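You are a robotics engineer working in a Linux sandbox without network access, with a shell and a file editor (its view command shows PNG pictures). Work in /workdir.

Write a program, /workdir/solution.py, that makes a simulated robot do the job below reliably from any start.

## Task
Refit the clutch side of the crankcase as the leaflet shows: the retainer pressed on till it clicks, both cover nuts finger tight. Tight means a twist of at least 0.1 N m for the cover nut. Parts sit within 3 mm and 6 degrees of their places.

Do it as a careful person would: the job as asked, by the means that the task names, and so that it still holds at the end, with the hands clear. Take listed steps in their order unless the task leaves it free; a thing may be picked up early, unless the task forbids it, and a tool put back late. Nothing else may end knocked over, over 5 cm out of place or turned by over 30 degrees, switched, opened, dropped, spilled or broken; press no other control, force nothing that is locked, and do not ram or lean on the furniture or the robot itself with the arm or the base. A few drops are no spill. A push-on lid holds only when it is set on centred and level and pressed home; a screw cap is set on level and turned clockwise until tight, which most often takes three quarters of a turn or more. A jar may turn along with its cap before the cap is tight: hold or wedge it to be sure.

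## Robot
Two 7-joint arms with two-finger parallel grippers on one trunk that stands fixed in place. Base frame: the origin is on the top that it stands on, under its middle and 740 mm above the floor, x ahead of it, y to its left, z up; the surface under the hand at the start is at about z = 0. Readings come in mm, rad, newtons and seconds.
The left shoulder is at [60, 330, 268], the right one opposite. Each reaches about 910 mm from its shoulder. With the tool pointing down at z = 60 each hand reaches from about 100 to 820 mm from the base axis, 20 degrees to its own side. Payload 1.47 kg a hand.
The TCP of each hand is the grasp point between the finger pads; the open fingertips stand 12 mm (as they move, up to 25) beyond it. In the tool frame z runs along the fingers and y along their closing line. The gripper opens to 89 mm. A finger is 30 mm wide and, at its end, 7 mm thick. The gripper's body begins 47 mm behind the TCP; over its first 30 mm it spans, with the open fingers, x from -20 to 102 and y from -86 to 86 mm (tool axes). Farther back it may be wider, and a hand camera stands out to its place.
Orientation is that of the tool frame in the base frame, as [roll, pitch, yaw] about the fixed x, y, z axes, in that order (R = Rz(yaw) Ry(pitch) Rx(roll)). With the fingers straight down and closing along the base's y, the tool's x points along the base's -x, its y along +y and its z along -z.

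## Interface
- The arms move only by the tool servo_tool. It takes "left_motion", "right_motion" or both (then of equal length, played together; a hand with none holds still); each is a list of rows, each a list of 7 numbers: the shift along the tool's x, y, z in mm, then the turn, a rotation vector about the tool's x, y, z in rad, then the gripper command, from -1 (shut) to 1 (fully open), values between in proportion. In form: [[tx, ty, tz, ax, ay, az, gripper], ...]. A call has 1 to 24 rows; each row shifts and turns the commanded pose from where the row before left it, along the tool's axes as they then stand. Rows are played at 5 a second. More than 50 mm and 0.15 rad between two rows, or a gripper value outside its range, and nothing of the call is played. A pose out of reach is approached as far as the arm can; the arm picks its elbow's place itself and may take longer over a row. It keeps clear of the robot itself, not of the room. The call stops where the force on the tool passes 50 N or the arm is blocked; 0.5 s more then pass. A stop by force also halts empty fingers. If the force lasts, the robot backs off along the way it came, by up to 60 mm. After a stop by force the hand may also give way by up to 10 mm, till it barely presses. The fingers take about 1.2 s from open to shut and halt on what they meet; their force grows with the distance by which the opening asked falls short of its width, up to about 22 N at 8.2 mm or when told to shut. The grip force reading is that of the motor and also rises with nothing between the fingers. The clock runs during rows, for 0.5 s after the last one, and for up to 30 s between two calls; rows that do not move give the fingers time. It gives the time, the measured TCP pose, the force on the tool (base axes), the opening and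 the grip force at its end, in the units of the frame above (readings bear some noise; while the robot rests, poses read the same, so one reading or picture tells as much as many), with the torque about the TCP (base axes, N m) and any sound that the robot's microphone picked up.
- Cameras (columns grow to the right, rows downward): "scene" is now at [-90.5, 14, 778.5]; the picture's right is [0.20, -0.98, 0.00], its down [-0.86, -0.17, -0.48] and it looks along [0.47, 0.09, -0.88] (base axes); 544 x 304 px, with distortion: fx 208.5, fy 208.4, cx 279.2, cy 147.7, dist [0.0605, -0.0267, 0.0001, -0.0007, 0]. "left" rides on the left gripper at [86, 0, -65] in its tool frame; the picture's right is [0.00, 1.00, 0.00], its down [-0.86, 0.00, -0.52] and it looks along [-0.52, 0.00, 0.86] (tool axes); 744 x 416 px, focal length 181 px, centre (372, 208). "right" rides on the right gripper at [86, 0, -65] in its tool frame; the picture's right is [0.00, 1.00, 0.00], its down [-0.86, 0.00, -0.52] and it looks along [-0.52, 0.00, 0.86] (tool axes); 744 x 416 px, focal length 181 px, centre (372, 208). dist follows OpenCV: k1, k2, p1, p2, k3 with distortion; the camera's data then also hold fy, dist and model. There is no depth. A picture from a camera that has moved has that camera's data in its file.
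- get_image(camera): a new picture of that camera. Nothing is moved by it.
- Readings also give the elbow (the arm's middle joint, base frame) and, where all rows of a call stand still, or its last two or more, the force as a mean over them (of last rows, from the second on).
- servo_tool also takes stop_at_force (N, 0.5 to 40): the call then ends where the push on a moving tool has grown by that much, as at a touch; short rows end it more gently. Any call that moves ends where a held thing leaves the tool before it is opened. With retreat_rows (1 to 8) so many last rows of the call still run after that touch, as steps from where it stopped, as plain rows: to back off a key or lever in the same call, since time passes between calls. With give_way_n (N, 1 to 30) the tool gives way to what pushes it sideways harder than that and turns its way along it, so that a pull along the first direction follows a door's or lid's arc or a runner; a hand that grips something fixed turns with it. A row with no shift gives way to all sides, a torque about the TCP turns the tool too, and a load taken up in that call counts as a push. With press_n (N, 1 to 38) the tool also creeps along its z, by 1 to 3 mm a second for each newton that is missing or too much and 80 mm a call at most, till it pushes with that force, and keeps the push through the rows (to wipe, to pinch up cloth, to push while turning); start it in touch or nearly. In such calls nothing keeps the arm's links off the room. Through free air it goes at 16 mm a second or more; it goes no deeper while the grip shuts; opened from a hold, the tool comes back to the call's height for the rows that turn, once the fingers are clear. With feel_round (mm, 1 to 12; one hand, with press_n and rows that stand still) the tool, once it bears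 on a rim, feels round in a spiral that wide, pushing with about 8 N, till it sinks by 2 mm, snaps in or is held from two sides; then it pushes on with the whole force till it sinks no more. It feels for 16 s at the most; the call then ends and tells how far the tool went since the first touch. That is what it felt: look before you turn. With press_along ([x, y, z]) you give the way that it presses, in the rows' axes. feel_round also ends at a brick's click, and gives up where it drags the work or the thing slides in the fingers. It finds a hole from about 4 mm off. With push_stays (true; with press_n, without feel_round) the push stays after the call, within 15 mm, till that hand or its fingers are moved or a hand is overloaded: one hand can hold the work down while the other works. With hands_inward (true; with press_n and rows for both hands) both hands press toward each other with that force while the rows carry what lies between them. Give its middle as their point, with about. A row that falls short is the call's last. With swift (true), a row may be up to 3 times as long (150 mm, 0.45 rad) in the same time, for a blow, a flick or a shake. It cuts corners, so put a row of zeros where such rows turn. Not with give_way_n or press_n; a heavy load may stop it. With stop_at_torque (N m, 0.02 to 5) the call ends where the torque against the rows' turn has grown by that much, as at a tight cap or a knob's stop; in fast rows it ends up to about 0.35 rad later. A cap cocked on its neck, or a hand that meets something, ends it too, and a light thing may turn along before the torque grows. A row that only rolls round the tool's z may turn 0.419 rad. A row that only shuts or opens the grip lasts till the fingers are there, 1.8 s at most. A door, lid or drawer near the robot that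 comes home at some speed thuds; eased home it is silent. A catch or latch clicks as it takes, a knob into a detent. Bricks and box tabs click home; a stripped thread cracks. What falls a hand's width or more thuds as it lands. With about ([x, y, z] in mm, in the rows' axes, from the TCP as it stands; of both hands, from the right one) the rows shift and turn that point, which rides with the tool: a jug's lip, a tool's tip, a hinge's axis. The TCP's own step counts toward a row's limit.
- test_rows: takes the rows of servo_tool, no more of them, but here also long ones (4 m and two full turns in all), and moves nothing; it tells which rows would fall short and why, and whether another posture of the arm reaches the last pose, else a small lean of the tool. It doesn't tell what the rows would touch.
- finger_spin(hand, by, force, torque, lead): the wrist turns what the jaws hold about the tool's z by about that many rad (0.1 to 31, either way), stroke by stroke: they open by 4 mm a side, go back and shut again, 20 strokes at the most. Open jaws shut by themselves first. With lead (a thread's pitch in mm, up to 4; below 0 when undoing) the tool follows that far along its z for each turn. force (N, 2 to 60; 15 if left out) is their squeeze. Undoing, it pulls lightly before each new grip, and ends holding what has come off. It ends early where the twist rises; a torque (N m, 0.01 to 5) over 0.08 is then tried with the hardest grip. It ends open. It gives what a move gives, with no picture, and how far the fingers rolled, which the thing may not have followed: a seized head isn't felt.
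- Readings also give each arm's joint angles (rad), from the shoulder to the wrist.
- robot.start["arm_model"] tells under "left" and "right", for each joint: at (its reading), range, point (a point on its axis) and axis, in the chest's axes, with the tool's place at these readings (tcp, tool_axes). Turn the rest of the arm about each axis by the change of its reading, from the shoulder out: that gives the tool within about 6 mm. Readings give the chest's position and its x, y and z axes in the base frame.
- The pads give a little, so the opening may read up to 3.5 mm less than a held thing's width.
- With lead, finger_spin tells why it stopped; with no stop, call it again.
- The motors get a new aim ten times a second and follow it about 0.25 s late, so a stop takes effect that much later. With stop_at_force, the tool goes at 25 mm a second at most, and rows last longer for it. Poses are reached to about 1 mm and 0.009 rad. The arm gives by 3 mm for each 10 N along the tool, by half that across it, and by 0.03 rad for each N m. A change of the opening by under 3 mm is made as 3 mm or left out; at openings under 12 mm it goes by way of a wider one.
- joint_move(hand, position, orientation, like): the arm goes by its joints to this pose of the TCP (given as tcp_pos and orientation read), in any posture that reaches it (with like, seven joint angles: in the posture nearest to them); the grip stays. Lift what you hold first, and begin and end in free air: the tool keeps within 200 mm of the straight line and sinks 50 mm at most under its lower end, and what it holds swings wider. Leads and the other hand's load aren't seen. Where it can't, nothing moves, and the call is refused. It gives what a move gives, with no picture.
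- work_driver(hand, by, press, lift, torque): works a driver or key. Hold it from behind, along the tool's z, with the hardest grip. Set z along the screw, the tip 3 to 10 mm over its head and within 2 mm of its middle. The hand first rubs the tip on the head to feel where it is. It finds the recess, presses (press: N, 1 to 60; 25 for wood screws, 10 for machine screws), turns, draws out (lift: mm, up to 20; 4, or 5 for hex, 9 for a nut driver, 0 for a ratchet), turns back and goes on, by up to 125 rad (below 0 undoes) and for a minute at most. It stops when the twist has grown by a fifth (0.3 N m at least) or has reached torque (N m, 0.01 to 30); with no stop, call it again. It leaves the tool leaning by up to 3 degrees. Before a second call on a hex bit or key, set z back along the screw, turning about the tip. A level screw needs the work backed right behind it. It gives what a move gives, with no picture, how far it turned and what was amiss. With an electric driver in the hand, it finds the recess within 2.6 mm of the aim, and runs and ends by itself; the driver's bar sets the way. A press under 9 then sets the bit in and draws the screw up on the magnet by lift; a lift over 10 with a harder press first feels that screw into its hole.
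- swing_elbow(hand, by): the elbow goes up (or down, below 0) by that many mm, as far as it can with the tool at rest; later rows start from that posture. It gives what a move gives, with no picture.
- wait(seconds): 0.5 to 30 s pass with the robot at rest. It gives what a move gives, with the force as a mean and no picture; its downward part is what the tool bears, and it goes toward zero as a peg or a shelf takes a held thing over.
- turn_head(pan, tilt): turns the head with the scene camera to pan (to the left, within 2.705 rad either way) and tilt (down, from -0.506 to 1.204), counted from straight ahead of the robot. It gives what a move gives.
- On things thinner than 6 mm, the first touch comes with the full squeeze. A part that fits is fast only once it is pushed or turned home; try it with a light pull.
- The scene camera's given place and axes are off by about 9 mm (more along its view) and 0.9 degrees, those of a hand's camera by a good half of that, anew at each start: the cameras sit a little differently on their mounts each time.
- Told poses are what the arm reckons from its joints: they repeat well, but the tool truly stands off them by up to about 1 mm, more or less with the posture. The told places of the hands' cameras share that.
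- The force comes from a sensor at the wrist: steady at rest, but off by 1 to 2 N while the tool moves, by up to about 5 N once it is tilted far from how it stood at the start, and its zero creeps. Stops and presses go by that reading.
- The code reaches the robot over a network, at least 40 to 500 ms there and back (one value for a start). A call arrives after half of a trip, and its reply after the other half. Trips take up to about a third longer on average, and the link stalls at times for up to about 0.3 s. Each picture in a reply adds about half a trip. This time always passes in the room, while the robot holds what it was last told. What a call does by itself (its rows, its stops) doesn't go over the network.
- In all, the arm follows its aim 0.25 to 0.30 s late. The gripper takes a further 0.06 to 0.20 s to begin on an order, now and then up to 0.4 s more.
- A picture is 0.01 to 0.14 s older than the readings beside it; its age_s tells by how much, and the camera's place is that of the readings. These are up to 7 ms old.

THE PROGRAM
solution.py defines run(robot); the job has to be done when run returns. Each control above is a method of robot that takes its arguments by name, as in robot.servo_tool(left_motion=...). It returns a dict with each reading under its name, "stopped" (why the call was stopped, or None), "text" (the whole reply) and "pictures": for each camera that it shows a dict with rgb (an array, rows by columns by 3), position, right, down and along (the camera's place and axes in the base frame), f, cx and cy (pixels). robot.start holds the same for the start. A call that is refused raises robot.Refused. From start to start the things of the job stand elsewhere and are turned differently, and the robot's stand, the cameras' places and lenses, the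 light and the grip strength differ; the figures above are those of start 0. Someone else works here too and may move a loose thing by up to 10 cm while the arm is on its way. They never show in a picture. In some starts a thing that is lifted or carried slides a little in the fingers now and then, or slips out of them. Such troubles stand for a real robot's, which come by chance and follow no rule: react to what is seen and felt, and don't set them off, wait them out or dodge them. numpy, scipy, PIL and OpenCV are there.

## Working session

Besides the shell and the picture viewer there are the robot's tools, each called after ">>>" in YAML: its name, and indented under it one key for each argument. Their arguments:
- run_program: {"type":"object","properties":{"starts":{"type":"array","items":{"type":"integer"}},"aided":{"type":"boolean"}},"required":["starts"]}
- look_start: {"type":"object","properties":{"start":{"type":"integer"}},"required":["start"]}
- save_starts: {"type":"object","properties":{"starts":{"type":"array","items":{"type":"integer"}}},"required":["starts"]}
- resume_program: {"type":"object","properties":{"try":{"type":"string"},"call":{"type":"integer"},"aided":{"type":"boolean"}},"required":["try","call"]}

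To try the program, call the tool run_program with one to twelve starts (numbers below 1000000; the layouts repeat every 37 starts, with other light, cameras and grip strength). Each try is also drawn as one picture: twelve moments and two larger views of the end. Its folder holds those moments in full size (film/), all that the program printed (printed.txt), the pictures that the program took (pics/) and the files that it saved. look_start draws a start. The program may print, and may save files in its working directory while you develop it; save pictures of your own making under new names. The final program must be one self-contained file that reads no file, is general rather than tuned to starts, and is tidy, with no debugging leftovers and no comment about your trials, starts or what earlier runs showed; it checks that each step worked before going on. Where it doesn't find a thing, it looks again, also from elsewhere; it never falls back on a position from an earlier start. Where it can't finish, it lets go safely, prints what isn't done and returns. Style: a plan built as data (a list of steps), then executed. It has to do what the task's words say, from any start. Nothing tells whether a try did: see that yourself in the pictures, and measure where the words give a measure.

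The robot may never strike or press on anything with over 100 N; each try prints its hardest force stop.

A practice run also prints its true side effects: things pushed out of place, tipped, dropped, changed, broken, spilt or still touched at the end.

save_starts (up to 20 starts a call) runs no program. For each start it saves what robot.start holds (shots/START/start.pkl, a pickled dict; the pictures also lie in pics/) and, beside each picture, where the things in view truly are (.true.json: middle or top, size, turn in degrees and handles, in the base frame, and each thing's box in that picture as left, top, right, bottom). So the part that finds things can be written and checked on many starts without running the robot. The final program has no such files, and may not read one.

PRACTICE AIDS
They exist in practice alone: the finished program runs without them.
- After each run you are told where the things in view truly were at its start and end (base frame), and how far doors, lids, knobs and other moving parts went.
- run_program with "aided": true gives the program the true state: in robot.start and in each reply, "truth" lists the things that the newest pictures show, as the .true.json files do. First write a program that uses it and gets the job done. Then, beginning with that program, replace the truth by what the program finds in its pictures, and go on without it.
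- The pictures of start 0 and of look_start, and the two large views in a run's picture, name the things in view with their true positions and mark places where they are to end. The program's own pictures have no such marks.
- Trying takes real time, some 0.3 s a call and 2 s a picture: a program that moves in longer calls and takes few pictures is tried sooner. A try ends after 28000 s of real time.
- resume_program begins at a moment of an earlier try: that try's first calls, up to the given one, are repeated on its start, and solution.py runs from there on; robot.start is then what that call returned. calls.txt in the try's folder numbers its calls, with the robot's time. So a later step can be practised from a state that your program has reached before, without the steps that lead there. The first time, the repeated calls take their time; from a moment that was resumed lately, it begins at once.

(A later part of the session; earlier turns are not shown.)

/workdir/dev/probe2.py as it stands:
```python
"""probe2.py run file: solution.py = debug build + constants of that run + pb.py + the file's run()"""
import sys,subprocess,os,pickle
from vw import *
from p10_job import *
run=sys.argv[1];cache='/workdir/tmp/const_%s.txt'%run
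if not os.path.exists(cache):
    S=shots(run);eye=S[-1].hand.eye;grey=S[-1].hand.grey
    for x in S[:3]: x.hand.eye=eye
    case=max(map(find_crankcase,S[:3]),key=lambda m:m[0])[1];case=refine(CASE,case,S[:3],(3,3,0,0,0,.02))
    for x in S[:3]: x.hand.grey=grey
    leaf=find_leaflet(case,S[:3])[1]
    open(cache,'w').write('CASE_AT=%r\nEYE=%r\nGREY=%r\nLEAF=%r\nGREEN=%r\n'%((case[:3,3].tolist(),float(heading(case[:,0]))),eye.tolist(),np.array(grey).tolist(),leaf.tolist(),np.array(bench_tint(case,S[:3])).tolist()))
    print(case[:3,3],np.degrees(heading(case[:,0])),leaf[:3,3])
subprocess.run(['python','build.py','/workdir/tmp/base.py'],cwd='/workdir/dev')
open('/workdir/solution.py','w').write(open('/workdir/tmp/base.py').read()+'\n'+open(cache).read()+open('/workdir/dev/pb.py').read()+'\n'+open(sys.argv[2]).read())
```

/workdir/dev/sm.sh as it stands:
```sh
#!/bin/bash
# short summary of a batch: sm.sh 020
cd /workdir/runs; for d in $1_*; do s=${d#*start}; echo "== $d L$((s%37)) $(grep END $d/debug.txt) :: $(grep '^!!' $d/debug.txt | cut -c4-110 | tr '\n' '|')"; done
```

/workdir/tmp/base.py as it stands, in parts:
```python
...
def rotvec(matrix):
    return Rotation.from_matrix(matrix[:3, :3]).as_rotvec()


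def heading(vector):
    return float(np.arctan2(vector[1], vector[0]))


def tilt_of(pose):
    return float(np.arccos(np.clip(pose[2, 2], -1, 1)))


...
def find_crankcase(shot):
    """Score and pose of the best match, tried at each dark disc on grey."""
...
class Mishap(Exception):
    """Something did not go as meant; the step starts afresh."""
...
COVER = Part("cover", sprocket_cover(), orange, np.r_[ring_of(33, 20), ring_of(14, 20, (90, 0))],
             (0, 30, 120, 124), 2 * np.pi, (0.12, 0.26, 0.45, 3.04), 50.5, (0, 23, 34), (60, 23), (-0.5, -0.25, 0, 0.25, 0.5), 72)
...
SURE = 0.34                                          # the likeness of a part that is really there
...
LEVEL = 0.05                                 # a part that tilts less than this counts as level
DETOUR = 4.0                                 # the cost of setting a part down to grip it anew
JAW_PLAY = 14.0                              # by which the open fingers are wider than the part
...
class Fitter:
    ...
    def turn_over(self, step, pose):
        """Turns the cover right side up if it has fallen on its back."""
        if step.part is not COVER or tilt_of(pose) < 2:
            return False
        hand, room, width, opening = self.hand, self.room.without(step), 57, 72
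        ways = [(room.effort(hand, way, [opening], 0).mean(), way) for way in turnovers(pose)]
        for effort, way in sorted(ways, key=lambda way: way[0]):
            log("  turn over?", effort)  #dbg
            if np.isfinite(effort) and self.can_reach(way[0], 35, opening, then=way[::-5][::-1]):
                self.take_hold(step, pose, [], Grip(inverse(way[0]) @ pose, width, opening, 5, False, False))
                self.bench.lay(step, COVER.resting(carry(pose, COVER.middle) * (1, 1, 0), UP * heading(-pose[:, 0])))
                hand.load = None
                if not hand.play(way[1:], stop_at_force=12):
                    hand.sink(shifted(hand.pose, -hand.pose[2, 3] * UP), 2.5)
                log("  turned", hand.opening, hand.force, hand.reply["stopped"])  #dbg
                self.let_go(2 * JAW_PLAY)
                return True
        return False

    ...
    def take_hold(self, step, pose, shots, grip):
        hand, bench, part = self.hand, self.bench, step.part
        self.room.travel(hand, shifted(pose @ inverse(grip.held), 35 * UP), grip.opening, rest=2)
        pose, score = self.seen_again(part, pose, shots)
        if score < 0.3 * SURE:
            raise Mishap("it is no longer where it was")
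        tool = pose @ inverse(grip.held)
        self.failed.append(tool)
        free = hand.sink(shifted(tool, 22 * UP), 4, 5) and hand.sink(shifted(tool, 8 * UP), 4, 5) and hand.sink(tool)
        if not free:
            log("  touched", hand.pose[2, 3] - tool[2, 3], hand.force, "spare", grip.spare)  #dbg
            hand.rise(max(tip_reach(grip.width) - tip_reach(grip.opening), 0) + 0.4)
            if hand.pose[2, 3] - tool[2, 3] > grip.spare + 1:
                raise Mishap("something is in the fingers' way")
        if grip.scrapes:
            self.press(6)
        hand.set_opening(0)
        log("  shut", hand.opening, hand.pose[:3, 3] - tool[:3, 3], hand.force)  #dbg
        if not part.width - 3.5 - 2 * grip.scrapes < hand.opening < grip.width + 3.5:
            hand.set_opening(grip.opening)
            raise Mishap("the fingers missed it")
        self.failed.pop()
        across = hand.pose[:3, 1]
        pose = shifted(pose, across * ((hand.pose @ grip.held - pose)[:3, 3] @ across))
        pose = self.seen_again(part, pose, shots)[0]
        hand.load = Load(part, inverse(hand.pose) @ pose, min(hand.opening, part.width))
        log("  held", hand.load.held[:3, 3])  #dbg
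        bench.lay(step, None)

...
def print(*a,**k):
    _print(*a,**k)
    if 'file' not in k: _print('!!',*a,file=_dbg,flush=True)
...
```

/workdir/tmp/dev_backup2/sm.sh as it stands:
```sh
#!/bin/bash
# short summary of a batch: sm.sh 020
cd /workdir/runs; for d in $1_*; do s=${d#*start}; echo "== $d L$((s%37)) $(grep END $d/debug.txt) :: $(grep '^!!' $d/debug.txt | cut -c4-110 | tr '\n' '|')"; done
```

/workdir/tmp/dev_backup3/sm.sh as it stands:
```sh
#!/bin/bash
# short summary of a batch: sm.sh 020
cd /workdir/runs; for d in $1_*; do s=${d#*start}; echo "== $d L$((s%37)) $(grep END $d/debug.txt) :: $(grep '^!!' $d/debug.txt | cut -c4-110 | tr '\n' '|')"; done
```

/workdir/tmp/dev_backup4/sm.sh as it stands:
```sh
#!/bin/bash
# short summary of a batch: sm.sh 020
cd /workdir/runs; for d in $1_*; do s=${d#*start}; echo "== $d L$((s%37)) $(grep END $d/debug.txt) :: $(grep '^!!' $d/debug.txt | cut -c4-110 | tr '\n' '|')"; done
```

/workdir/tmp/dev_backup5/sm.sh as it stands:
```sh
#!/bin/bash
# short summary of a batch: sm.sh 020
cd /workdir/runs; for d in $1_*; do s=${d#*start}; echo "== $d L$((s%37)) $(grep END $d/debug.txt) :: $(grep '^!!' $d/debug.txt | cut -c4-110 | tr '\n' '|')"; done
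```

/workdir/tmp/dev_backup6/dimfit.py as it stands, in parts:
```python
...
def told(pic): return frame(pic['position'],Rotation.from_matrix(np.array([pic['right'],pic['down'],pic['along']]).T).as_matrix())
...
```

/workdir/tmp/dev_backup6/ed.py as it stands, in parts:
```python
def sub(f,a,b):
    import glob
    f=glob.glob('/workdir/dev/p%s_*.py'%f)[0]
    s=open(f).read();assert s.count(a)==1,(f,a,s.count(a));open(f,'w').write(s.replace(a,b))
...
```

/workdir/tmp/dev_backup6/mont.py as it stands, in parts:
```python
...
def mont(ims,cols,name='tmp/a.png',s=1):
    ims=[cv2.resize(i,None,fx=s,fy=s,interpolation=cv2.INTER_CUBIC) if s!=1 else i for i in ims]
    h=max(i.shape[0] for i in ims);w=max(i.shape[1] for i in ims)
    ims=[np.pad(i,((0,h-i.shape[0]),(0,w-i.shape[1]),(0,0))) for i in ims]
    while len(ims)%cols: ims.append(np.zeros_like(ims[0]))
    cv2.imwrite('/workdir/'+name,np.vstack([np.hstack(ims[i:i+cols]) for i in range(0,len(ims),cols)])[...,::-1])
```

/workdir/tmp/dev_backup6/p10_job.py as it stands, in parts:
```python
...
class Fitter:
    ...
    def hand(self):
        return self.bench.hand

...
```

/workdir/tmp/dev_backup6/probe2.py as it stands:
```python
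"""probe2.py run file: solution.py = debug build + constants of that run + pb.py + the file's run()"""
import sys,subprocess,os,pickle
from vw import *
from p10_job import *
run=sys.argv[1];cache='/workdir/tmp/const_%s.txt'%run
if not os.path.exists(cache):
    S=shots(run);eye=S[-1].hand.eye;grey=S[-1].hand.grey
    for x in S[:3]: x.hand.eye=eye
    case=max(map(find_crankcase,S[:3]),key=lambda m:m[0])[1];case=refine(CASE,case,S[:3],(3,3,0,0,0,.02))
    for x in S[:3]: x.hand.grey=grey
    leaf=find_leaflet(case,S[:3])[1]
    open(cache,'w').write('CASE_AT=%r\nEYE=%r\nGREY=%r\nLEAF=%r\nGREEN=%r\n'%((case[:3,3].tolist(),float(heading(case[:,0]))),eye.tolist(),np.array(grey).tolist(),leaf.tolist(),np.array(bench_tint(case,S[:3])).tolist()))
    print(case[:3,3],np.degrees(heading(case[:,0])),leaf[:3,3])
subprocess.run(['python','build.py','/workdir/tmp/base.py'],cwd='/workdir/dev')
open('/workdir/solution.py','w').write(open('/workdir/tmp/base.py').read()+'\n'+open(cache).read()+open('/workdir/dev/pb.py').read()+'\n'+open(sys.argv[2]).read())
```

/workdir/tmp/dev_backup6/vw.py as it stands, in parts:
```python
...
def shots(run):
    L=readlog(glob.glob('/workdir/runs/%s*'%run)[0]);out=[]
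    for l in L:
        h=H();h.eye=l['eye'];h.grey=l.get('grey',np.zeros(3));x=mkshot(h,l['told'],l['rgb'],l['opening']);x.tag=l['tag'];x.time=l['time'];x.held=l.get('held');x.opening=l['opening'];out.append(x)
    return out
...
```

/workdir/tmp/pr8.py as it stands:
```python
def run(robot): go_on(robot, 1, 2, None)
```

>>> resume_program:
  try: "037_start80"
  call: 153

```text
start 80: the program ran to its end; ended at 624 s after 138 calls; force stops 0; side effects: none; picture: runs/049_start80/film.png
truly, at the start (base frame, mm): needle bearing middle [316.0, 416.0, 7.0], turned -63.0 degrees; clutch drum middle [328.0, 529.0, 13.0], turned -75.0 degrees; rim sprocket middle [604.0, 665.0, 14.0], turned -126.0 degrees; steel side plate middle [199.0, 295.0, 23.0], turned -107.0 degrees; sprocket cover middle [315.0, 12.0, 18.0], turned -68.0 degrees; push-on retainer middle [577.0, 329.0, 5.0], turned -163.0 degrees; clutch leaflet middle [614.0, 173.0, 133.0], turned -135.0 degrees; square parts board middle [641.0, 580.0, 8.0], turned -137.0 degrees; narrow parts board middle [186.0, 253.0, 11.0], turned -107.0 degrees
truly, at the end (base frame, mm): needle bearing middle [466.0, 390.0, 74.0], turned -7.0 degrees; clutch drum middle [466.0, 390.0, 68.0], turned 45.0 degrees; rim sprocket middle [604.0, 665.0, 14.0], turned -126.0 degrees; steel side plate middle [199.0, 295.0, 23.0], turned -107.0 degrees; sprocket cover middle [315.0, 12.0, 18.0], turned -68.0 degrees; push-on retainer middle [577.0, 329.0, 5.0], turned -163.0 degrees; cover nut middle [87.0, 114.0, 6.0], turned -160.0 degrees; cover nut middle [62.0, 181.0, 6.0], turned 66.0 degrees; clutch leaflet middle [614.0, 173.0, 133.0], turned -135.0 degrees; square parts board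 middle [641.0, 580.0, 8.0], turned -137.0 degrees; narrow parts board middle [186.0, 253.0, 11.0], turned -107.0 degrees
clutch drum on the bearing: it is no longer where it was
clutch drum on the bearing: it is no longer where it was
clutch drum on the bearing: it is no longer where it was
[] 624
```

```bash
cd /workdir/dev; grep -v "test_rows\|shove?\|raise" ../runs/049_start80/debug.txt | cut -c1-180 | head -90
```

```text
seen cover on the studs [361.9 128.4   0. ] tilt 0.2 yaw 67.0
seen side plate on the studs [ 255.9 -121.3   20.4] tilt 1.5 yaw 27.9
seen clutch drum on the bearing [  45.9 -137.2   24. ] tilt 180.0 yaw -13.4
seen rim sprocket on the splines [-292.2  -93.     9.2] tilt 33.6 yaw -172.6
seen retainer pressed on [-35.4 122.9   0.1] tilt 0.0 yaw 136.8
seen first cover nut tight [ 435.  -138.4   -1.4] tilt 6.0 yaw 145.2
seen second cover nut tight [464.2 -73.2  -1.8] tilt 0.0 yaw -157.7
STEP clutch drum on the bearing 355
  inspect clutch drum 0.5 0.67 [  46.2 -137.4   20.8] tilt 180.0 yaw -66.5
  inspect clutch drum 0.5 0.41 [  46.3 -137.2   21. ] tilt 180.0 yaw -65.4
  grip? cost 19.74 leans [1.15 1.25] tool [  41.  -139.4   27.7] tilt 137.5 yaw -157.5 held [ 0.27 -0.    8.86] open 74.0 later inf
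  again [-0.33 -0.2  -0.09] -0.02
!! clutch drum on the bearing: it is no longer where it was
STEP clutch drum on the bearing 411
  inspect clutch drum 0.5 0.66 [  45.8 -137.8   21.3] tilt 180.0 yaw -10.9
  inspect clutch drum 0.59 0.63 [  45.6 -138.    21.9] tilt 180.0 yaw -11.3
  grip? cost 19.62 leans [1.15 1.25] tool [  40.8 -139.7   27.8] tilt 137.5 yaw -161.3 held [ 0.27 -0.    7.86] open 74.0 later inf
  again [-0.19  0.11  0.6 ] 0.08
!! clutch drum on the bearing: it is no longer where it was
  unwound [-0.15 -0.17  0.    1.55  0.    1.76  0.  ]
STEP clutch drum on the bearing 446
  inspect clutch drum 0.49 0.64 [  45.9 -137.6   21.3] tilt 180.0 yaw -28.6
  inspect clutch drum 0.56 0.63 [  45.9 -137.9   21.4] tilt 180.0 yaw -34.0
  grip? cost 19.73 leans [1.15 1.25] tool [  40.5 -140.    28.1] tilt 137.5 yaw -158.3 held [ 0.27 -0.    8.86] open 74.0 later inf
  again [-0.09  0.06  0.37] 0.06
!! clutch drum on the bearing: it is no longer where it was
  unwound [-0.13 -0.16 -0.01  1.54 -0.01  1.77  0.  ]
STEP clutch drum on the bearing 484
  inspect clutch drum 0.46 0.5 [  49.4 -137.3    5.5] tilt 14.2 yaw 159.2
  inspect clutch drum 0.48 0.53 [  46.1 -137.8   24.7] tilt 180.0 yaw -54.8
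  grip? cost 19.09 leans [1.15 1.25] tool [  37.  -140.4   28. ] tilt 137.5 yaw -164.0 held [-4.73 -0.    8.86] open 74.0 later inf
  again [-0.24 -0.11  0.09] 0.27
  shut 59.2 [-0.    0.22 -0.26] [-1.1  1.1  0.1]
  again [ 0.29 -0.05  0.11] 0.09
  held [-5.17  0.35  8.38]
  set down [ -90.9 -158.1   35.4] tilt 57.2 yaw 153.4 stopped in row 8 (left hand): the force on the tool changed by as much as was asked; the commanded pose now lies on the row's 
  inspect clutch drum 0.26 0.26 [ -89.3 -154.8   16.2] tilt 0.0 yaw 166.8
  inspect clutch drum 0.12 0.03 [ -94.7 -154.1   22.9] tilt 0.0 yaw -175.6
  inspect clutch drum 0.69 0.69 [ -92.8 -161.    -0.4] tilt 0.1 yaw -178.1
  inspect clutch drum 0.7 0.63 [ -93.  -160.8    0.1] tilt 0.0 yaw -178.3
  grip? cost 0.56 leans [-0.  0.] tool [ -93.  -160.8   22.1] tilt 180.0 yaw 166.7 held [ 0.    0.   22.02] open 74.0 later 0.0
  again [0.04 0.23 0.  ] 0.6
  shut 59.7 [-0.27  0.28  0.24] [-0.4  0.5 -0.4]
  again [ 0.21 -0.06  0.  ] 0.37
  held [ 0.42  0.07 21.92]
  hover slid [ 0.12 -0.05 -0.  ] [ 0.   -0.    0.23] 0.29 case [ 0.22 -0.33  0.  ] 0.67 open 59.7
  lowered [-0.1  0.8 54.8] tilt 0.1 yaw 179.9 False
  check [-0.2  0.9 55. ] tilt 0.0 yaw -0.1 0.63 proud 0.0 31.9
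!! [] 624
```

```bash
cd /workdir/dev; export OMP_NUM_THREADS=1; cat ed.py; python - <<'E'
from ed import *
sub(10,"if score < 0.3 * SURE:\n            raise Mishap(\"it is no longer","if score < 0.3 * SURE and tilt_of(pose) < UPTURNED:\n            raise Mishap(\"it is no longer")
sub(10,"if step.part is not COVER or tilt_of(pose) < 2:","if step.part is not COVER or tilt_of(pose) < UPTURNED:")
sub(9,"DETOUR = 4.0 ","UPTURNED = 2.0                               # and one that tilts more than this as upside down\nDETOUR = 4.0 ")
E
echo 'def run(robot): go_on(robot, 4, 5, (218.7,132.3,0))' > ../tmp/pr8.py;  python probe2.py 038_start89 ../tmp/pr8.py
```

```text
def sub(f,a,b):
    import glob
    f=glob.glob('/workdir/dev/p%s_*.py'%f)[0]
    s=open(f).read();assert s.count(a)==1,(f,a,s.count(a));open(f,'w').write(s.replace(a,b))
def between(f,a,b,new):
    import glob
    f=glob.glob('/workdir/dev/p%s_*.py'%f)[0]
    s=open(f).read();assert s.count(a)==1,(f,a,s.count(a));i=s.index(a);j=s.index(b,i+1) if b else len(s);open(f,'w').write(s[:i]+new+s[j:])
2138 lines
```

>>> resume_program:
  try: "038_start89"
  call: 291

```text
start 89: the program ran to its end; ended at 832 s after 89 calls; force stops 0; side effects: none; picture: runs/050_start89/film.png
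truly, at the start (base frame, mm): needle bearing middle [570.0, 218.0, 7.0], turned 1.0 degrees; clutch drum middle [430.0, 586.0, 18.0], turned -115.0 degrees; rim sprocket middle [525.0, 427.0, 14.0], turned 71.0 degrees; steel side plate middle [154.0, 197.0, 23.0], turned -155.0 degrees; sprocket cover middle [193.0, -97.0, 18.0], turned 43.0 degrees; push-on retainer middle [307.0, 390.0, 5.0], turned -7.0 degrees; cover nut middle [459.0, 156.0, 6.0], turned 102.0 degrees; cover nut middle [228.0, 305.0, 6.0], turned 55.0 degrees; clutch leaflet middle [558.0, 6.0, 133.0], turned -138.0 degrees; square parts board middle [520.0, 520.0, 8.0], turned -113.0 degrees
truly, at the end (base frame, mm): clutch drum middle [395.0, 320.0, 68.0], turned -75.0 degrees; rim sprocket middle [395.0, 321.0, 73.0], turned 43.0 degrees; steel side plate middle [330.0, 255.0, 71.0], turned -135.0 degrees; sprocket cover middle [193.0, -97.0, 18.0], turned 43.0 degrees; push-on retainer middle [395.0, 320.0, 86.0], turned -34.0 degrees; cover nut middle [459.0, 156.0, 6.0], turned 102.0 degrees; cover nut middle [228.0, 305.0, 6.0], turned 55.0 degrees; narrow parts board middle [115.0, 178.0, 11.0], turned -155.0 degrees; clutch leaflet middle [558.0, 6.0, 133.0], turned -138.0 degrees; square parts board middle [520.0, 520.0, 8.0], turned -113.0 degrees
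side plate on the studs: it slipped out of the fingers
[] 832
```

```bash
cd /workdir/dev; grep -v "test_rows\|shove?\|raise" ../runs/050_start89/debug.txt | cut -c1-180 | head -60; python build.py
```

```text
seen cover on the studs [472.4 149.7   3.5] tilt 0.2 yaw 177.3
seen side plate on the studs [219.  132.6   2. ] tilt 1.1 yaw -15.8
seen first cover nut tight [ 71.2 160.3   0.2] tilt 0.0 yaw -155.1
seen second cover nut tight [ 126.9 -111.5    1.3] tilt 18.2 yaw 137.6
STEP side plate on the studs 676
  inspect side plate 0.82 0.82 [218.8 132.8   0.9] tilt 0.4 yaw -15.5
  inspect side plate 0.86 0.81 [218.8 132.7   0.7] tilt 0.4 yaw -15.4
  grip? cost 0.57 leans [0.75 0.  ] tool [223.2 131.5  27.6] tilt 137.0 yaw 164.6 held [-15.     0.    22.79] open 64.5 later 0.1
  again [0.9  0.35 0.  ] 0.84
  press 6 {} [222.7 132.   25.8] tilt 136.7 yaw 164.9 None []
  shut 47.5 [-0.31 -1.78  0.82] [-4.5 -0.5 13.4]
  again [0.24 0.11 0.  ] 0.81
  held [-14.18   0.19  25.04]
!! side plate on the studs: it slipped out of the fingers
STEP side plate on the studs 747
  inspect side plate 0.08 0.08 [145.   74.5   2. ] tilt 0.3 yaw 162.2
  inspect side plate 0.82 0.82 [196.5 112.2   0.8] tilt 0.5 yaw -17.7
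  inspect side plate 0.76 0.71 [196.4 112.3   0.7] tilt 0.7 yaw -17.7
  grip? cost 0.88 leans [0.75 0.  ] tool [192.1 113.6  27.6] tilt 137.0 yaw -17.7 held [-15.     0.    22.79] open 64.5 later 0.3
  again [-0.14 -0.7   0.  ] 0.8
  press 6 {} [193.  114.8  26.1] tilt 136.9 yaw -17.7 None []
  shut 48.8 [ 3.2  -0.96  1.04] [ 0.8 -0.2  9.7]
  again [0.28 0.35 0.  ] 0.82
  held [-13.77   0.04  25.1 ]
  hover slid [ 0.96  0.   -0.81] [-0.65  0.58  0.02] 0.76 case [-0.44  0.03  0.  ] 0.52 open 48.8
  lowered [90.1  0.3 72.2] tilt 0.1 yaw -0.1 True
  check [90. -0. 70.] tilt 0.0 yaw -0.8 0.34 proud -0.1 33.2
!! [] 832
2138 lines
```

>>> run_program:
  starts: [219,114,131,133,118,147,144,100026]

```text
start 219: the program ran to its end; ended at 2356 s after 1140 calls; force stops 0; side effects: none; picture: runs/051_start219/film.png
truly, at the start (base frame, mm): needle bearing middle [259.0, 421.0, 7.0], turned 144.0 degrees; clutch drum middle [308.0, 501.0, 19.0], turned 44.0 degrees; rim sprocket middle [389.0, 570.0, 4.0], turned -109.0 degrees; steel side plate middle [149.0, 40.0, 23.0], turned -82.0 degrees; sprocket cover middle [457.0, -63.0, 18.0], turned 111.0 degrees; push-on retainer middle [179.0, 290.0, 11.0], turned 106.0 degrees; cover nut middle [208.0, 157.0, 14.0], turned 23.0 degrees; clutch leaflet middle [576.0, 379.0, 133.0], turned -75.0 degrees; square parts board middle [218.0, 552.0, 8.0], turned -107.0 degrees; narrow parts board middle [155.0, -4.0, 11.0], turned -82.0 degrees
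truly, at the end (base frame, mm): steel side plate middle [253.0, 215.0, 71.0], turned -90.0 degrees; sprocket cover middle [255.0, 269.0, 89.0], turned -90.0 degrees; cover nut middle [170.0, 174.0, 8.0], turned 83.0 degrees
clutch drum on the bearing: it slipped out of the fingers
retainer pressed on: no grip on it is in reach
retainer pressed on: no grip on it is in reach
retainer pressed on: no grip on it is in reach
retainer pressed on: no grip on it is in reach
retainer pressed on: no grip on it is in reach
retainer pressed on: it slipped out of the fingers
retainer pressed on: the arm could not get there
second cover nut tight: PRACTICE TIME CAP
second cover nut tight: PRACTICE TIME CAP
Not done: second cover nut tight

start 114: the program ran to its end; ended at 1066 s after 353 calls; force stops 0; side effects: none; picture: runs/051_start114/film.png
truly, at the start (base frame, mm): clutch drum middle [334.0, 736.0, 18.0], turned -50.0 degrees; rim sprocket middle [426.0, 467.0, 4.0], turned 19.0 degrees; steel side plate middle [228.0, 133.0, 23.0], turned -84.0 degrees; sprocket cover middle [482.0, 48.0, 18.0], turned -104.0 degrees; push-on retainer middle [393.0, 581.0, 5.0], turned 155.0 degrees; cover nut middle [443.0, 235.0, 6.0], turned -23.0 degrees; clutch leaflet middle [578.0, 479.0, 133.0], turned -91.0 degrees; square parts board middle [244.0, 639.0, 8.0], turned -86.0 degrees; narrow parts board middle [233.0, 89.0, 11.0], turned -84.0 degrees
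truly, at the end (base frame, mm): sprocket cover middle [254.0, 369.0, 89.0], turned -90.0 degrees; cover nut middle [253.0, 295.0, 101.0], turned -50.0 degrees; cover nut middle [253.0, 335.0, 101.0], turned -152.0 degrees; narrow parts board middle [233.0, 89.0, 11.0], turned -84.0 degrees; clutch leaflet middle [578.0, 479.0, 133.0], turned -91.0 degrees; square parts board middle [244.0, 639.0, 8.0], turned -86.0 degrees
second cover nut tight: it has shifted in the fingers
All is fitted and checked.

start 131: the program ran to its end; ended at 957 s after 343 calls; force stops 0; side effects: none; picture: runs/051_start131/film.png
truly, at the start (base frame, mm): needle bearing middle [280.0, 542.0, 17.0], turned -45.0 degrees; clutch drum middle [368.0, 460.0, 18.0], turned -34.0 degrees; rim sprocket middle [166.0, 495.0, 13.0], turned 56.0 degrees; steel side plate middle [105.0, 158.0, 23.0], turned -87.0 degrees; sprocket cover middle [403.0, -101.0, 18.0], turned 165.0 degrees; push-on retainer middle [403.0, 621.0, 5.0], turned 144.0 degrees; cover nut middle [406.0, 294.0, 6.0], turned -39.0 degrees; cover nut middle [420.0, 173.0, 6.0], turned -121.0 degrees; clutch leaflet middle [560.0, 345.0, 133.0], turned -93.0 degrees
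truly, at the end (base frame, mm): sprocket cover middle [254.0, 269.0, 89.0], turned -90.0 degrees; cover nut middle [253.0, 195.0, 101.0], turned 76.0 degrees; cover nut middle [253.0, 235.0, 101.0], turned -17.0 degrees; narrow parts board middle [107.0, 114.0, 11.0], turned -87.0 degrees; clutch leaflet middle [560.0, 345.0, 133.0], turned -93.0 degrees; square parts board middle [255.0, 504.0, 8.0], turned -89.0 degrees
All is fitted and checked.

start 133: the program ran to its end; ended at 1045 s after 378 calls; force stops 0; side effects: none; picture: runs/051_start133/film.png
truly, at the start (base frame, mm): needle bearing middle [565.0, 301.0, 7.0], turned -4.0 degrees; clutch drum middle [507.0, 563.0, 17.0], turned 148.0 degrees; rim sprocket middle [695.0, 489.0, 14.0], turned 9.0 degrees; steel side plate middle [316.0, 435.0, 23.0], turned -107.0 degrees; sprocket cover middle [402.0, 136.0, 18.0], turned -64.0 degrees; push-on retainer middle [616.0, 396.0, 5.0], turned 18.0 degrees; cover nut middle [227.0, 327.0, 8.0], turned -110.0 degrees; cover nut middle [254.0, 201.0, 6.0], turned 96.0 degrees; narrow parts board middle [303.0, 393.0, 11.0], turned -107.0 degrees; clutch leaflet middle [793.0, 245.0, 133.0], turned -130.0 degrees
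truly, at the end (base frame, mm): sprocket cover middle [511.0, 434.0, 89.0], turned -135.0 degrees; cover nut middle [486.0, 412.0, 101.0], turned 88.0 degrees; cover nut middle [458.0, 383.0, 101.0], turned 43.0 degrees; narrow parts board middle [303.0, 393.0, 11.0], turned -107.0 degrees; clutch leaflet middle [793.0, 245.0, 133.0], turned -130.0 degrees; square parts board middle [765.0, 543.0, 8.0], turned -145.0 degrees
first cover nut tight: it is no longer where it was
All is fitted and checked.

start 118: the program ran to its end; ended at 844 s after 282 calls; force stops 0; side effects: none; picture: runs/051_start118/film.png
truly, at the start (base frame, mm): needle bearing middle [415.0, 251.0, 15.0], turned 136.0 degrees; clutch drum middle [645.0, 594.0, 21.0], turned 141.0 degrees; rim sprocket middle [494.0, 246.0, 4.0], turned 112.0 degrees; steel side plate middle [227.0, 191.0, 23.0], turned -147.0 degrees; sprocket cover middle [325.0, 7.0, 18.0], turned 16.0 degrees; push-on retainer middle [461.0, 585.0, 15.0], turned -84.0 degrees; cover nut middle [439.0, 171.0, 6.0], turned -116.0 degrees; cover nut middle [278.0, 362.0, 6.0], turned 11.0 degrees; narrow parts board middle [190.0, 167.0, 11.0], turned -147.0 degrees; clutch leaflet middle [701.0, 130.0, 133.0], turned -136.0 degrees; square parts board middle [541.0, 622.0, 8.0], turned -134.0 degrees
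truly, at the end (base frame, mm): sprocket cover middle [440.0, 364.0, 89.0], turned -135.0 degrees; cover nut middle [387.0, 313.0, 101.0], turned -106.0 degrees; cover nut middle [416.0, 341.0, 101.0], turned -42.0 degrees; narrow parts board middle [190.0, 167.0, 11.0], turned -147.0 degrees; clutch leaflet middle [701.0, 130.0, 133.0], turned -136.0 degrees; square parts board middle [541.0, 622.0, 8.0], turned -134.0 degrees
All is fitted and checked.

start 147: the program ran to its end; ended at 467 s after 175 calls; force stops 8, the hardest at 68 N; side effects: none; picture: runs/051_start147/film.png
truly, at the start (base frame, mm): needle bearing middle [293.0, 457.0, 7.0], turned 54.0 degrees; clutch drum middle [655.0, 557.0, 18.0], turned -133.0 degrees; rim sprocket middle [396.0, 565.0, 4.0], turned -124.0 degrees; steel side plate middle [179.0, 143.0, 23.0], turned -132.0 degrees; sprocket cover middle [269.0, 29.0, 18.0], turned -143.0 degrees; push-on retainer middle [533.0, 432.0, 15.0], turned -10.0 degrees; cover nut middle [217.0, 296.0, 6.0], turned 157.0 degrees; clutch leaflet middle [614.0, 73.0, 133.0], turned -130.0 degrees; square parts board middle [622.0, 454.0, 8.0], turned -106.0 degrees; narrow parts board middle [149.0, 111.0, 11.0], turned -132.0 degrees
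truly, at the end (base frame, mm): clutch drum middle [655.0, 557.0, 18.0], turned -133.0 degrees; rim sprocket middle [396.0, 565.0, 4.0], turned -124.0 degrees; steel side plate middle [179.0, 143.0, 23.0], turned -132.0 degrees; sprocket cover middle [269.0, 29.0, 18.0], turned -143.0 degrees; push-on retainer middle [533.0, 432.0, 15.0], turned -10.0 degrees; cover nut middle [54.0, 168.0, 6.0], turned 77.0 degrees
needle bearing on the shaft: stopped in row 4 (left hand): the force on the tool passed its limit at 59 N (the readings are from after the stop); the commanded pose is now the measured one
needle bearing on the shaft: stopped in row 4 (left hand): the force on the tool passed its limit at 54 N (the readings are from after the stop); the commanded pose is now the measured one
needle bearing on the shaft: stopped in row 24 (left hand): the force on the tool passed its limit at 68 N (the readings are from after the stop); the commanded pose is now the measured one
needle bearing on the shaft: stopped in row 23 (left hand): the force on the tool passed its limit at 50 N (the readings are from after the stop); the commanded pose is now the measured one
needle bearing on the shaft: stopped in row 23 (left hand): the force on the tool passed its limit at 50 N (the readings are from after the stop); the commanded pose is now the measured one
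needle bearing on the shaft: stopped in row 23 (left hand): the force on the tool passed its limit at 50 N (the readings are from after the stop); the commanded pose is now the measured one
needle bearing on the shaft: stopped in row 23 (left hand): the force on the tool passed its limit at 50 N (the readings are from after the stop); the commanded pose is now the measured one
needle bearing on the shaft: stopped in row 23 (left hand): the force on the tool passed its limit at 50 N (the readings are from after the stop); the commanded pose is now the measured one
Not done: needle bearing on the shaft; clutch drum on the bearing; rim sprocket on the splines; retainer pressed on; side plate on the studs; cover on the studs; first cover nut tight; second cover nut tight

start 144: the program ran to its end; ended at 987 s after 318 calls; force stops 0; side effects: none; picture: runs/051_start144/film.png
truly, at the start (base frame, mm): needle bearing middle [717.0, 454.0, 7.0], turned 92.0 degrees; clutch drum middle [436.0, 695.0, 13.0], turned 171.0 degrees; rim sprocket middle [736.0, 336.0, 4.0], turned -101.0 degrees; steel side plate middle [258.0, 201.0, 23.0], turned -136.0 degrees; sprocket cover middle [294.0, 77.0, 18.0], turned 42.0 degrees; push-on retainer middle [610.0, 309.0, 5.0], turned 57.0 degrees; cover nut middle [200.0, 274.0, 6.0], turned -24.0 degrees; cover nut middle [320.0, 257.0, 8.0], turned 124.0 degrees; clutch leaflet middle [598.0, 56.0, 133.0], turned -134.0 degrees; narrow parts board middle [226.0, 171.0, 11.0], turned -136.0 degrees
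truly, at the end (base frame, mm): steel side plate middle [401.0, 326.0, 71.0], turned -135.0 degrees; sprocket cover middle [441.0, 364.0, 89.0], turned -135.0 degrees; cover nut middle [416.0, 341.0, 101.0], turned 12.0 degrees; cover nut middle [387.0, 313.0, 101.0], turned 11.0 degrees; narrow parts board middle [226.0, 171.0, 11.0], turned -136.0 degrees; clutch leaflet middle [598.0, 56.0, 133.0], turned -134.0 degrees; square parts board middle [624.0, 528.0, 8.0], turned -135.0 degrees
All is fitted and checked.

start 100026: the program ran to its end; ended at 1499 s after 398 calls; force stops 0; side effects: none; picture: runs/051_start100026/film.png
truly, at the start (base frame, mm): needle bearing middle [570.0, 218.0, 7.0], turned 1.0 degrees; clutch drum middle [430.0, 586.0, 18.0], turned -115.0 degrees; rim sprocket middle [525.0, 427.0, 14.0], turned 71.0 degrees; steel side plate middle [154.0, 197.0, 23.0], turned -155.0 degrees; sprocket cover middle [193.0, -97.0, 18.0], turned 43.0 degrees; push-on retainer middle [307.0, 390.0, 5.0], turned -7.0 degrees; cover nut middle [459.0, 156.0, 6.0], turned 102.0 degrees; cover nut middle [228.0, 305.0, 6.0], turned 55.0 degrees; clutch leaflet middle [558.0, 6.0, 133.0], turned -138.0 degrees; square parts board middle [520.0, 520.0, 8.0], turned -113.0 degrees; narrow parts board middle [115.0, 178.0, 11.0], turned -155.0 degrees
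truly, at the end (base frame, mm): steel side plate middle [331.0, 256.0, 71.0], turned -135.0 degrees; sprocket cover middle [370.0, 294.0, 89.0], turned -135.0 degrees; cover nut middle [345.0, 270.0, 101.0], turned 122.0 degrees; cover nut middle [317.0, 242.0, 101.0], turned -68.0 degrees; narrow parts board middle [115.0, 178.0, 11.0], turned -155.0 degrees; clutch leaflet middle [558.0, 6.0, 133.0], turned -138.0 degrees; square parts board middle [520.0, 520.0, 8.0], turned -113.0 degrees
second cover nut tight: it did not come tight
All is fitted and checked.
```

```bash
cd /workdir; bash dev/sm.sh 051 | cut -c1-200; grep -v "test_rows\|shove?" runs/051_start147/debug.txt | cut -c1-200 | head -50
```

```text
== 051_start100026 L15 END 1499 mem 313 cpu 177 :: second cover nut tight: it did not come tight|All is fitted and checked.|
== 051_start114 L3 END 1066 mem 303 cpu 125 :: second cover nut tight: it has shifted in the fingers|All is fitted and checked.|
== 051_start118 L7 END 844 mem 303 cpu 114 :: All is fitted and checked.|
== 051_start131 L20 END 957 mem 328 cpu 136 :: All is fitted and checked.|
== 051_start133 L22 END 1045 mem 317 cpu 152 :: first cover nut tight: it is no longer where it was|All is fitted and checked.|
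== 051_start144 L33 END 987 mem 296 cpu 115 :: All is fitted and checked.|
== 051_start147 L36 END 467 mem 369 cpu 120 :: needle bearing on the shaft: stopped in row 4 (left hand): the force on the tool passed its limit at 59 N (|needle bearing on the shaft: stopped in row 4
== 051_start219 L34 END 2356 mem 391 cpu 971 :: clutch drum on the bearing: it slipped out of the fingers|retainer pressed on: no grip on it is in reach|retainer pressed on: no grip on it is in reach|
  raise elbow [-0.37 -0.61  0.59  2.64  0.37  1.06  1.7 ] 628.0366220326184
  raised [ 0.07 -0.52  0.18  2.65  0.11  1.01  1.92] 671.3465540637985
  raise elbow [ 0.85 -0.69 -0.74  2.63 -0.5   1.12 -1.58] 756.4721726052787
  raised [ 0.45 -0.55 -0.38  2.65 -0.24  1.02 -1.81] 713.929897905625
cal [np.float64(0.32925264551005234), np.float64(0.3594739178194355), np.float64(0.33172464863952494)]
  raise elbow [-0.29 -0.68  0.51  2.64  0.34  1.14  1.32] 649.7888853067784
  raised [ 0.14 -0.6   0.13  2.65  0.08  1.09  1.55] 695.5083593792838
cal [np.float64(0.6562155813862269), np.float64(0.702050413935215), np.float64(0.6509329110751441)]
  raise elbow [-0.45 -0.96 -0.39  2.79 -0.34  1.29  0.33] 690.0797584019181
  raised [-0.7  -0.9  -0.19  2.8  -0.16  1.24  0.15] 628.9072006551341
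  raise elbow [ 0.57 -0.94  0.33  2.79  0.27  1.28 -0.26] 800.5702675926548
  raised [ 0.68 -0.92  0.24  2.8   0.2   1.26 -0.19] 800.9273158108813
seen cover on the studs [319.9 283.2  -1.1] tilt 0.3 yaw -166.9
seen side plate on the studs [ 232.3 -168.    32.1] tilt 43.4 yaw 4.3
seen clutch drum on the bearing [ 218.4 -194.3   31. ] tilt 151.1 yaw -89.1
seen rim sprocket on the splines [-500.4   -6.3    1. ] tilt 0.0 yaw 103.3
seen retainer pressed on [-128.9  183.6   16.2] tilt 0.0 yaw 89.8
seen needle bearing on the shaft [367.2  94.   18.8] tilt 91.9 yaw -99.8
seen first cover nut tight [ 306.2 -300.5   -1.4] tilt 0.0 yaw 153.2
seen second cover nut tight [-400.   393.7    3.1] tilt 0.0 yaw 101.9
STEP needle bearing on the shaft 90
  inspect needle bearing 0.03 0.03 [358.9  77.7   0.8] tilt 0.0 yaw 91.6
  raise elbow [-0.49 -0.56 -0.73  2.98 -0.34  0.92 -2.56] 670.9596573320955
  raised [-0.87 -0.46 -0.27  2.99 -0.03  0.88 -2.79] 609.0090507504633
  inspect needle bearing 0.01 0.01 [ -73.1 -214.3    0.1] tilt 0.0 yaw 90.9
  inspect needle bearing 0.0 0.0 [144.   74.4  18. ] tilt 0.0 yaw 91.6
  raise elbow [-1.2  -0.72  1.03  2.95  0.59  1.02  2.37] 491.40179248900245
  raised [-0.65 -0.47  0.35  2.98  0.08  0.89  2.76] 595.4932124722491
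  inspect needle bearing 0.01 0.01 [ -58.9 -213.2    2.7] tilt 0.0 yaw 91.3
  inspect needle bearing 0.01 0.01 [161.9  73.8  17.6] tilt 0.0 yaw 92.0
  inspect needle bearing 0.04 0.08 [ 352.9 -204.7   32.1] tilt 84.9 yaw 90.6
  inspect needle bearing 0.05 0.09 [ 281.5 -143.6   25.9] tilt 93.7 yaw 95.1
  inspect needle bearing 0.01 0.01 [-373.4 -325.1    3.5] tilt 0.0 yaw 90.6
  inspect needle bearing 0.14 0.18 [-119.5  175.9   27.6] tilt 54.0 yaw 102.5
  inspect needle bearing 0.02 0.02 [360.3  85.7   0.1] tilt 0.0 yaw 89.8
  inspect needle bearing 0.05 0.09 [275.   45.2   6.8] tilt 55.7 yaw 83.0
  inspect needle bearing 0.01 0.01 [-496.5  365.7   -0.1] tilt 0.0 yaw 90.4
  inspect needle bearing 0.08 0.12 [-101.3   86.6   14.2] tilt 91.9 yaw 94.7
  inspect needle bearing 0.01 0.01 [115.9 136.1   8.9] tilt 0.0 yaw 90.7
  inspect needle bearing 0.01 0.01 [-469.8  392.5    0. ] tilt 0.0 yaw 91.6
  inspect needle bearing 0.07 0.11 [292.2 229.2  23.6] tilt 93.0 yaw 95.7
!! needle bearing on the shaft: stopped in row 4 (left hand): the force on the tool passed its limit at 59 N (the readings are from after the stop); the commanded pose is now the measured one
STEP needle bearing on the shaft 357
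!! needle bearing on the shaft: stopped in row 4 (left hand): the force on the tool passed its limit at 54 N (the readings are from after the stop); the commanded pose is now the measured one
  unwound [-0.1  -0.17  0.05  1.55  0.01  1.76 -0.01]
STEP needle bearing on the shaft 369
!! needle bearing on the shaft: stopped in row 24 (left hand): the force on the tool passed its limit at 68 N (the readings are from after the stop); the commanded pose is now the measured one
  unwound [-0.04 -0.17  0.01  1.55  0.    1.76 -0.  ]
STEP needle bearing on the shaft 385
!! needle bearing on the shaft: stopped in row 23 (left hand): the force on the tool passed its limit at 50 N (the readings are from after the stop); the commanded pose is now the measured one
```

View /workdir/runs/051_start147/film.png

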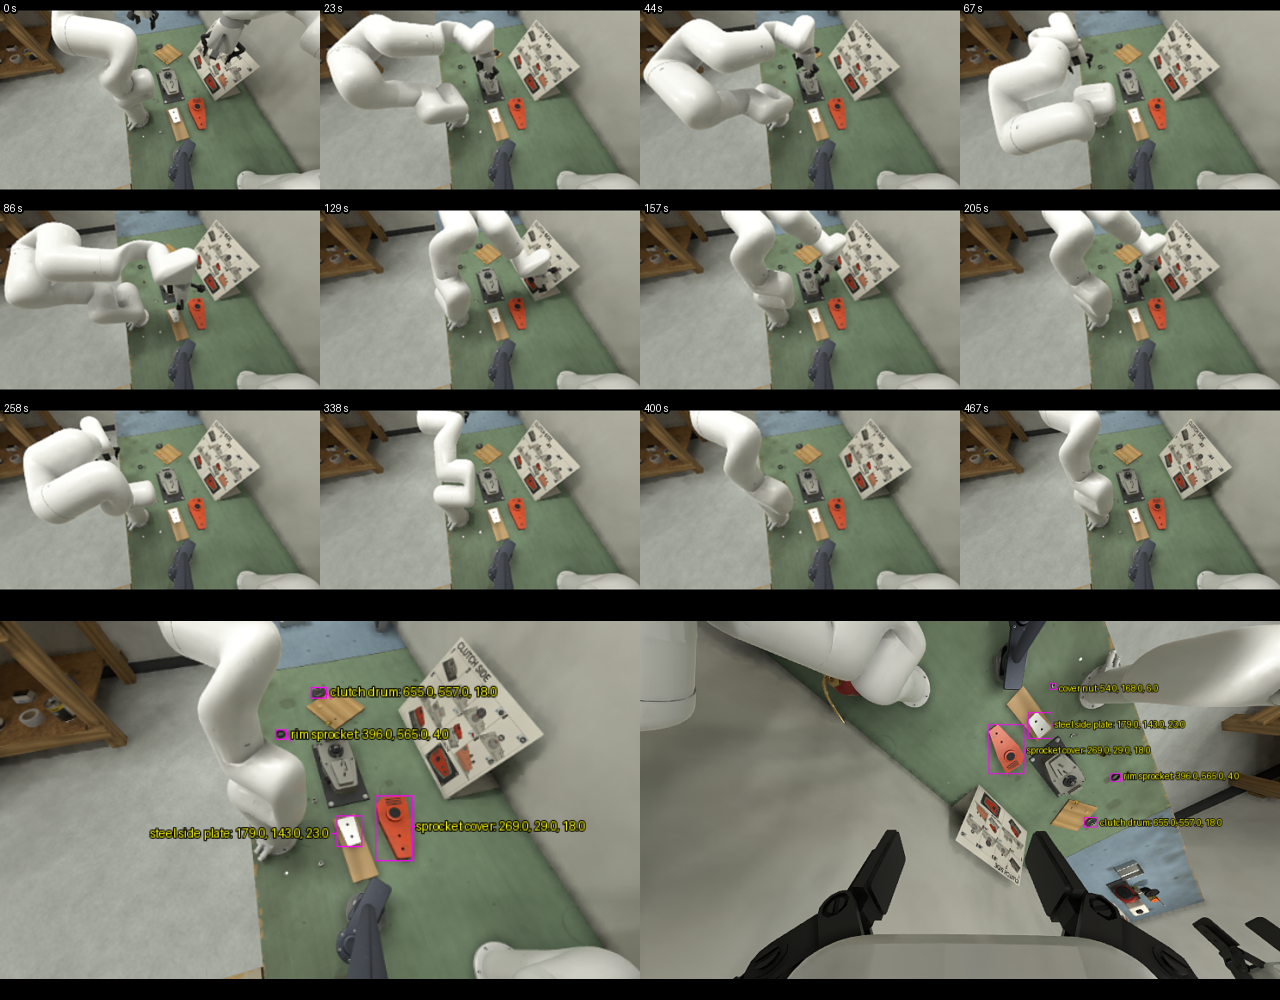

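```bash
cd /workdir/dev; export OMP_NUM_THREADS=1; cat vw.py; cat mont.py; cat t_reg.py | head -40; grep -n "" ../runs/051_start147/calls.txt | sed -n 1,60p | awk '{printf "%s | ", $0} END {print ""}' | cut -c1-2500
```

```text
"""vw.py run tag-substring first count [point in base coords] : crops of logged pictures"""
import sys,glob
from data import *
def shots(run):
    L=readlog(glob.glob('/workdir/runs/%s*'%run)[0]);out=[]
    for l in L:
        h=H();h.eye=l['eye'];h.grey=l.get('grey',np.zeros(3));x=mkshot(h,l['told'],l['rgb'],l['opening']);x.tag=l['tag'];x.time=l['time'];x.held=l.get('held');x.opening=l['opening'];out.append(x)
    return out
if __name__=='__main__':
    S=[x for x in shots(sys.argv[1]) if float(sys.argv[2])<=x.time<=float(sys.argv[3])];ims=[]
    c=eval(sys.argv[4]) if len(sys.argv)>4 else None;mm=float(sys.argv[5]) if len(sys.argv)>5 else 60
    for x in S:
        if c is not None and (carry(inverse(x.camera),c)[2]<20 or norm(x.camera[:3,3]-c)>(float(sys.argv[6]) if len(sys.argv)>6 else 260)): continue
        im=crop(x,np.array(c,float),mm,360) if c is not None else cv2.resize(x.rgb.astype(np.uint8),(558,312))
        cv2.putText(im,'%.0f'%x.time,(3,15),0,.5,(255,0,0),1);ims.append(im)
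    mont(ims[:12],4 if c is not None else 3,'tmp/a.png')
import pickle,sys,cv2,numpy as np
def mont(ims,cols,name='tmp/a.png',s=1):
    ims=[cv2.resize(i,None,fx=s,fy=s,interpolation=cv2.INTER_CUBIC) if s!=1 else i for i in ims]
    h=max(i.shape[0] for i in ims);w=max(i.shape[1] for i in ims)
    ims=[np.pad(i,((0,h-i.shape[0]),(0,w-i.shape[1]),(0,0))) for i in ims]
    while len(ims)%cols: ims.append(np.zeros_like(ims[0]))
    cv2.imwrite('/workdir/'+name,np.vstack([np.hstack(ims[i:i+cols]) for i in range(0,len(ims),cols)])[...,::-1])
"""regression of the finders on the stored layouts"""
from off import *
VERB[0]=False
for n in map(int,sys.argv[1:]):
    b,f,m=bench(n);h=b.hand;t=time.time()
    r=Rob(n);h0=[Hand(r,x) for x in('left','right')];first=[Shot(x,r.start['pictures'][x.name],89) for x in h0]
    cs=max(find_crankcase(s)[0] for s in first)
    sh=m['survey'][:3];sv=[x.screens for x in sh]
    for x in sh: x.screens=[]
    cal=min(agreement(CASE,b.case,[x])[0] for x in sh)
    ls,lp=find_leaflet(b.case,sh+[Shot(h,r.start['pictures'][h.name],89)])
    for x,s in zip(sh,sv): x.screens=s
    true=dict(b.loose)
    for st in true: b.lay(st,None)
    out=[]
    for part in PARTS:
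        waiting=[s for s in PLAN if s.part is part];most=7 if part is NUT else 1 if part.oblong else 3
        got=b.sightings(b.view,part,b.room,most)[:len(waiting)]
        for st,p in zip(waiting,got): b.lay(st,p)
        for st in waiting:
            if st in true and min([norm((carry(p,part.middle)-carry(true[st],part.middle))[:2]) for p in got]+[999])>9: out.append('MISS '+part.name)
    cl=[]
    for k,(nm,tt,ss) in enumerate(m['parts']):
        if (n,k) in F and len(ss)>=2 and MOVED.get(n)!=nm:
            part=BY[nm];sc,p=match_part(part,carry(F[n,k],part.middle)+(2,-2,0),ss[:2],b.ground,max(9,part.reach/3))
            d=norm(carry(p,part.middle)-carry(F[n,k],part.middle));dt=np.degrees(np.arccos(min(1,abs(p[:3,2]@F[n,k][:3,2]) if part.ends==2 else p[:3,2]@F[n,k][:3,2])))
            cl.append('%s%.2f'%(nm[:2],sc)+('(d%.1f t%.0f/%.0f)'%(d,dt,np.degrees(tilt_of(p))) if d>1.2 or dt>5 else ''))
    print(n,'case %.2f cal %.2f leaf %.2f %.0f'%(cs,cal,ls,norm(lp[:3,3]-m['leaf'][:3,3])),out,' '.join(cl),'%.0fs'%(time.time()-t),flush=True)
1:1 8.8 s servo_tool | 2:2 12.1 s servo_tool | 3:3 15.9 s servo_tool | 4:4 17.6 s swing_elbow | 5:5 18.1 s get_image | 6:6 22.9 s servo_tool | 7:7 23.4 s get_image | 8:8 28.2 s servo_tool | 9:9 29.9 s swing_elbow | 10:10 30.4 s get_image | 11:11 35.4 s servo_tool | 12:12 38.8 s servo_tool | 13:13 39.3 s get_image | 14:14 43.5 s servo_tool | 15:15 44.0 s get_image | 16:16 48.3 s servo_tool | 17:17 50.0 s swing_elbow | 18:18 50.4 s get_image | 19:19 55.5 s test_rows | 20:20 60.5 s servo_tool | 21:21 61.0 s get_image | 22:22 61.7 s test_rows | 23:23 65.2 s servo_tool | 24:24 66.7 s swing_elbow | 25:25 67.2 s get_image | 26:26 67.9 s test_rows | 27:27 71.1 s servo_tool | 28:28 71.6 s get_image | 29:29 72.3 s test_rows | 30:30 75.5 s servo_tool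 | 31:31 76.0 s get_image | 32:32 76.7 s test_rows | 33:33 80.0 s servo_tool | 34:34 80.4 s get_image | 35:35 81.1 s test_rows | 36:36 84.4 s servo_tool | 37:37 85.8 s swing_elbow | 38:38 86.3 s get_image | 39:39 87.0 s test_rows | 40:40 90.4 s servo_tool | 41:41 91.0 s get_image | 42:42 121.7 s test_rows | 43:43 124.6 s servo_tool | 44:44 125.1 s get_image | 45:45 126.4 s test_rows | 46:46 128.9 s servo_tool | 47:47 129.3 s get_image | 48:48 130.1 s test_rows | 49:49 132.7 s servo_tool | 50:50 133.2 s get_image | 51:51 133.9 s test_rows | 52:52 136.3 s servo_tool | 53:53 136.8 s get_image | 54:54 140.1 s test_rows | 55:55 145.9 s servo_tool | 56:56 148.9 s servo_tool | 57:57 150.6 s swing_elbow | 58:58 151.0 s get_image | 59:59 152.2 s test_rows | 60:60 157.1 s servo_tool | 
```

```bash
cd /workdir/dev; export OMP_NUM_THREADS=1; cat > ../tmp/c147.py <<'E'
import sys; sys.path.insert(0,'/workdir/dev')
from vw import *
from p10_job import *
S=shots('051_start147')
for x in S[:14]: print(round(x.time,1), x.hand.eye[:3,3].round(2), np.degrees(rotvec(x.hand.eye)).round(2), x.told[:3,3].round(0))
ims=[]
for x in S[:6]:
    x.hand.eye=np.eye(4); sc,c=find_crankcase(x); print(round(sc,2),c[:3,3].round(1),round(np.degrees(heading(c[:,0])),1))
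    ims.append(cv2.resize(x.rgb.astype(np.uint8),(558,312)))
for x in S[6:12]: ims.append(cv2.resize(x.rgb.astype(np.uint8),(558,312)))
mont(ims,3,'tmp/a.png')
E
python ../tmp/c147.py; ls ../runs/*_start36 ../runs/*_start73 ../runs/*_start110 -d
```

```text
17.6 [0. 0. 0.] [0. 0. 0.] [343. 335. 247.]
22.9 [0. 0. 0.] [0. 0. 0.] [402. 278. 247.]
29.9 [0. 0. 0.] [0. 0. 0.] [328. 241. 246.]
38.8 [0. 0. 0.] [0. 0. 0.] [348. 235. 267.]
43.5 [0. 0. 0.] [0. 0. 0.] [401. 279. 266.]
50.0 [0. 0. 0.] [0. 0. 0.] [363. 334. 266.]
60.5 [-30.09   7.87  24.11] [ -0.31  22.52 -37.9 ] [475. 689. 271.]
66.7 [-30.09   7.87  24.11] [ -0.31  22.52 -37.9 ] [253. 583. 269.]
71.1 [-30.09   7.87  24.11] [ -0.31  22.52 -37.9 ] [471. 459. 270.]
75.5 [-30.09   7.87  24.11] [ -0.31  22.52 -37.9 ] [288. 333. 269.]
80.0 [-30.09   7.87  24.11] [ -0.31  22.52 -37.9 ] [466. 200. 271.]
85.8 [-30.09   7.87  24.11] [ -0.31  22.52 -37.9 ] [243.  73. 270.]
90.4 [-30.09   7.87  24.11] [ -0.31  22.52 -37.9 ] [460. -62. 270.]
124.6 [-30.09   7.87  24.11] [ -0.31  22.52 -37.9 ] [461. -49. 134.]
0.19 [398.7 333.3   2.2] -135.2
0.16 [396.4 321.3   1.2] -135.4
0.26 [389.1 311.2   2.9] -136.9
0.24 [388.7 312.6   2.8] -135.7
0.28 [393.2 314.6   3.7] -135.3
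0.27 [395.  315.7   1.8] -135.3
../runs/017_start36
../runs/037_start73ls: cannot access '../runs/*_start110': No such file or directory
```

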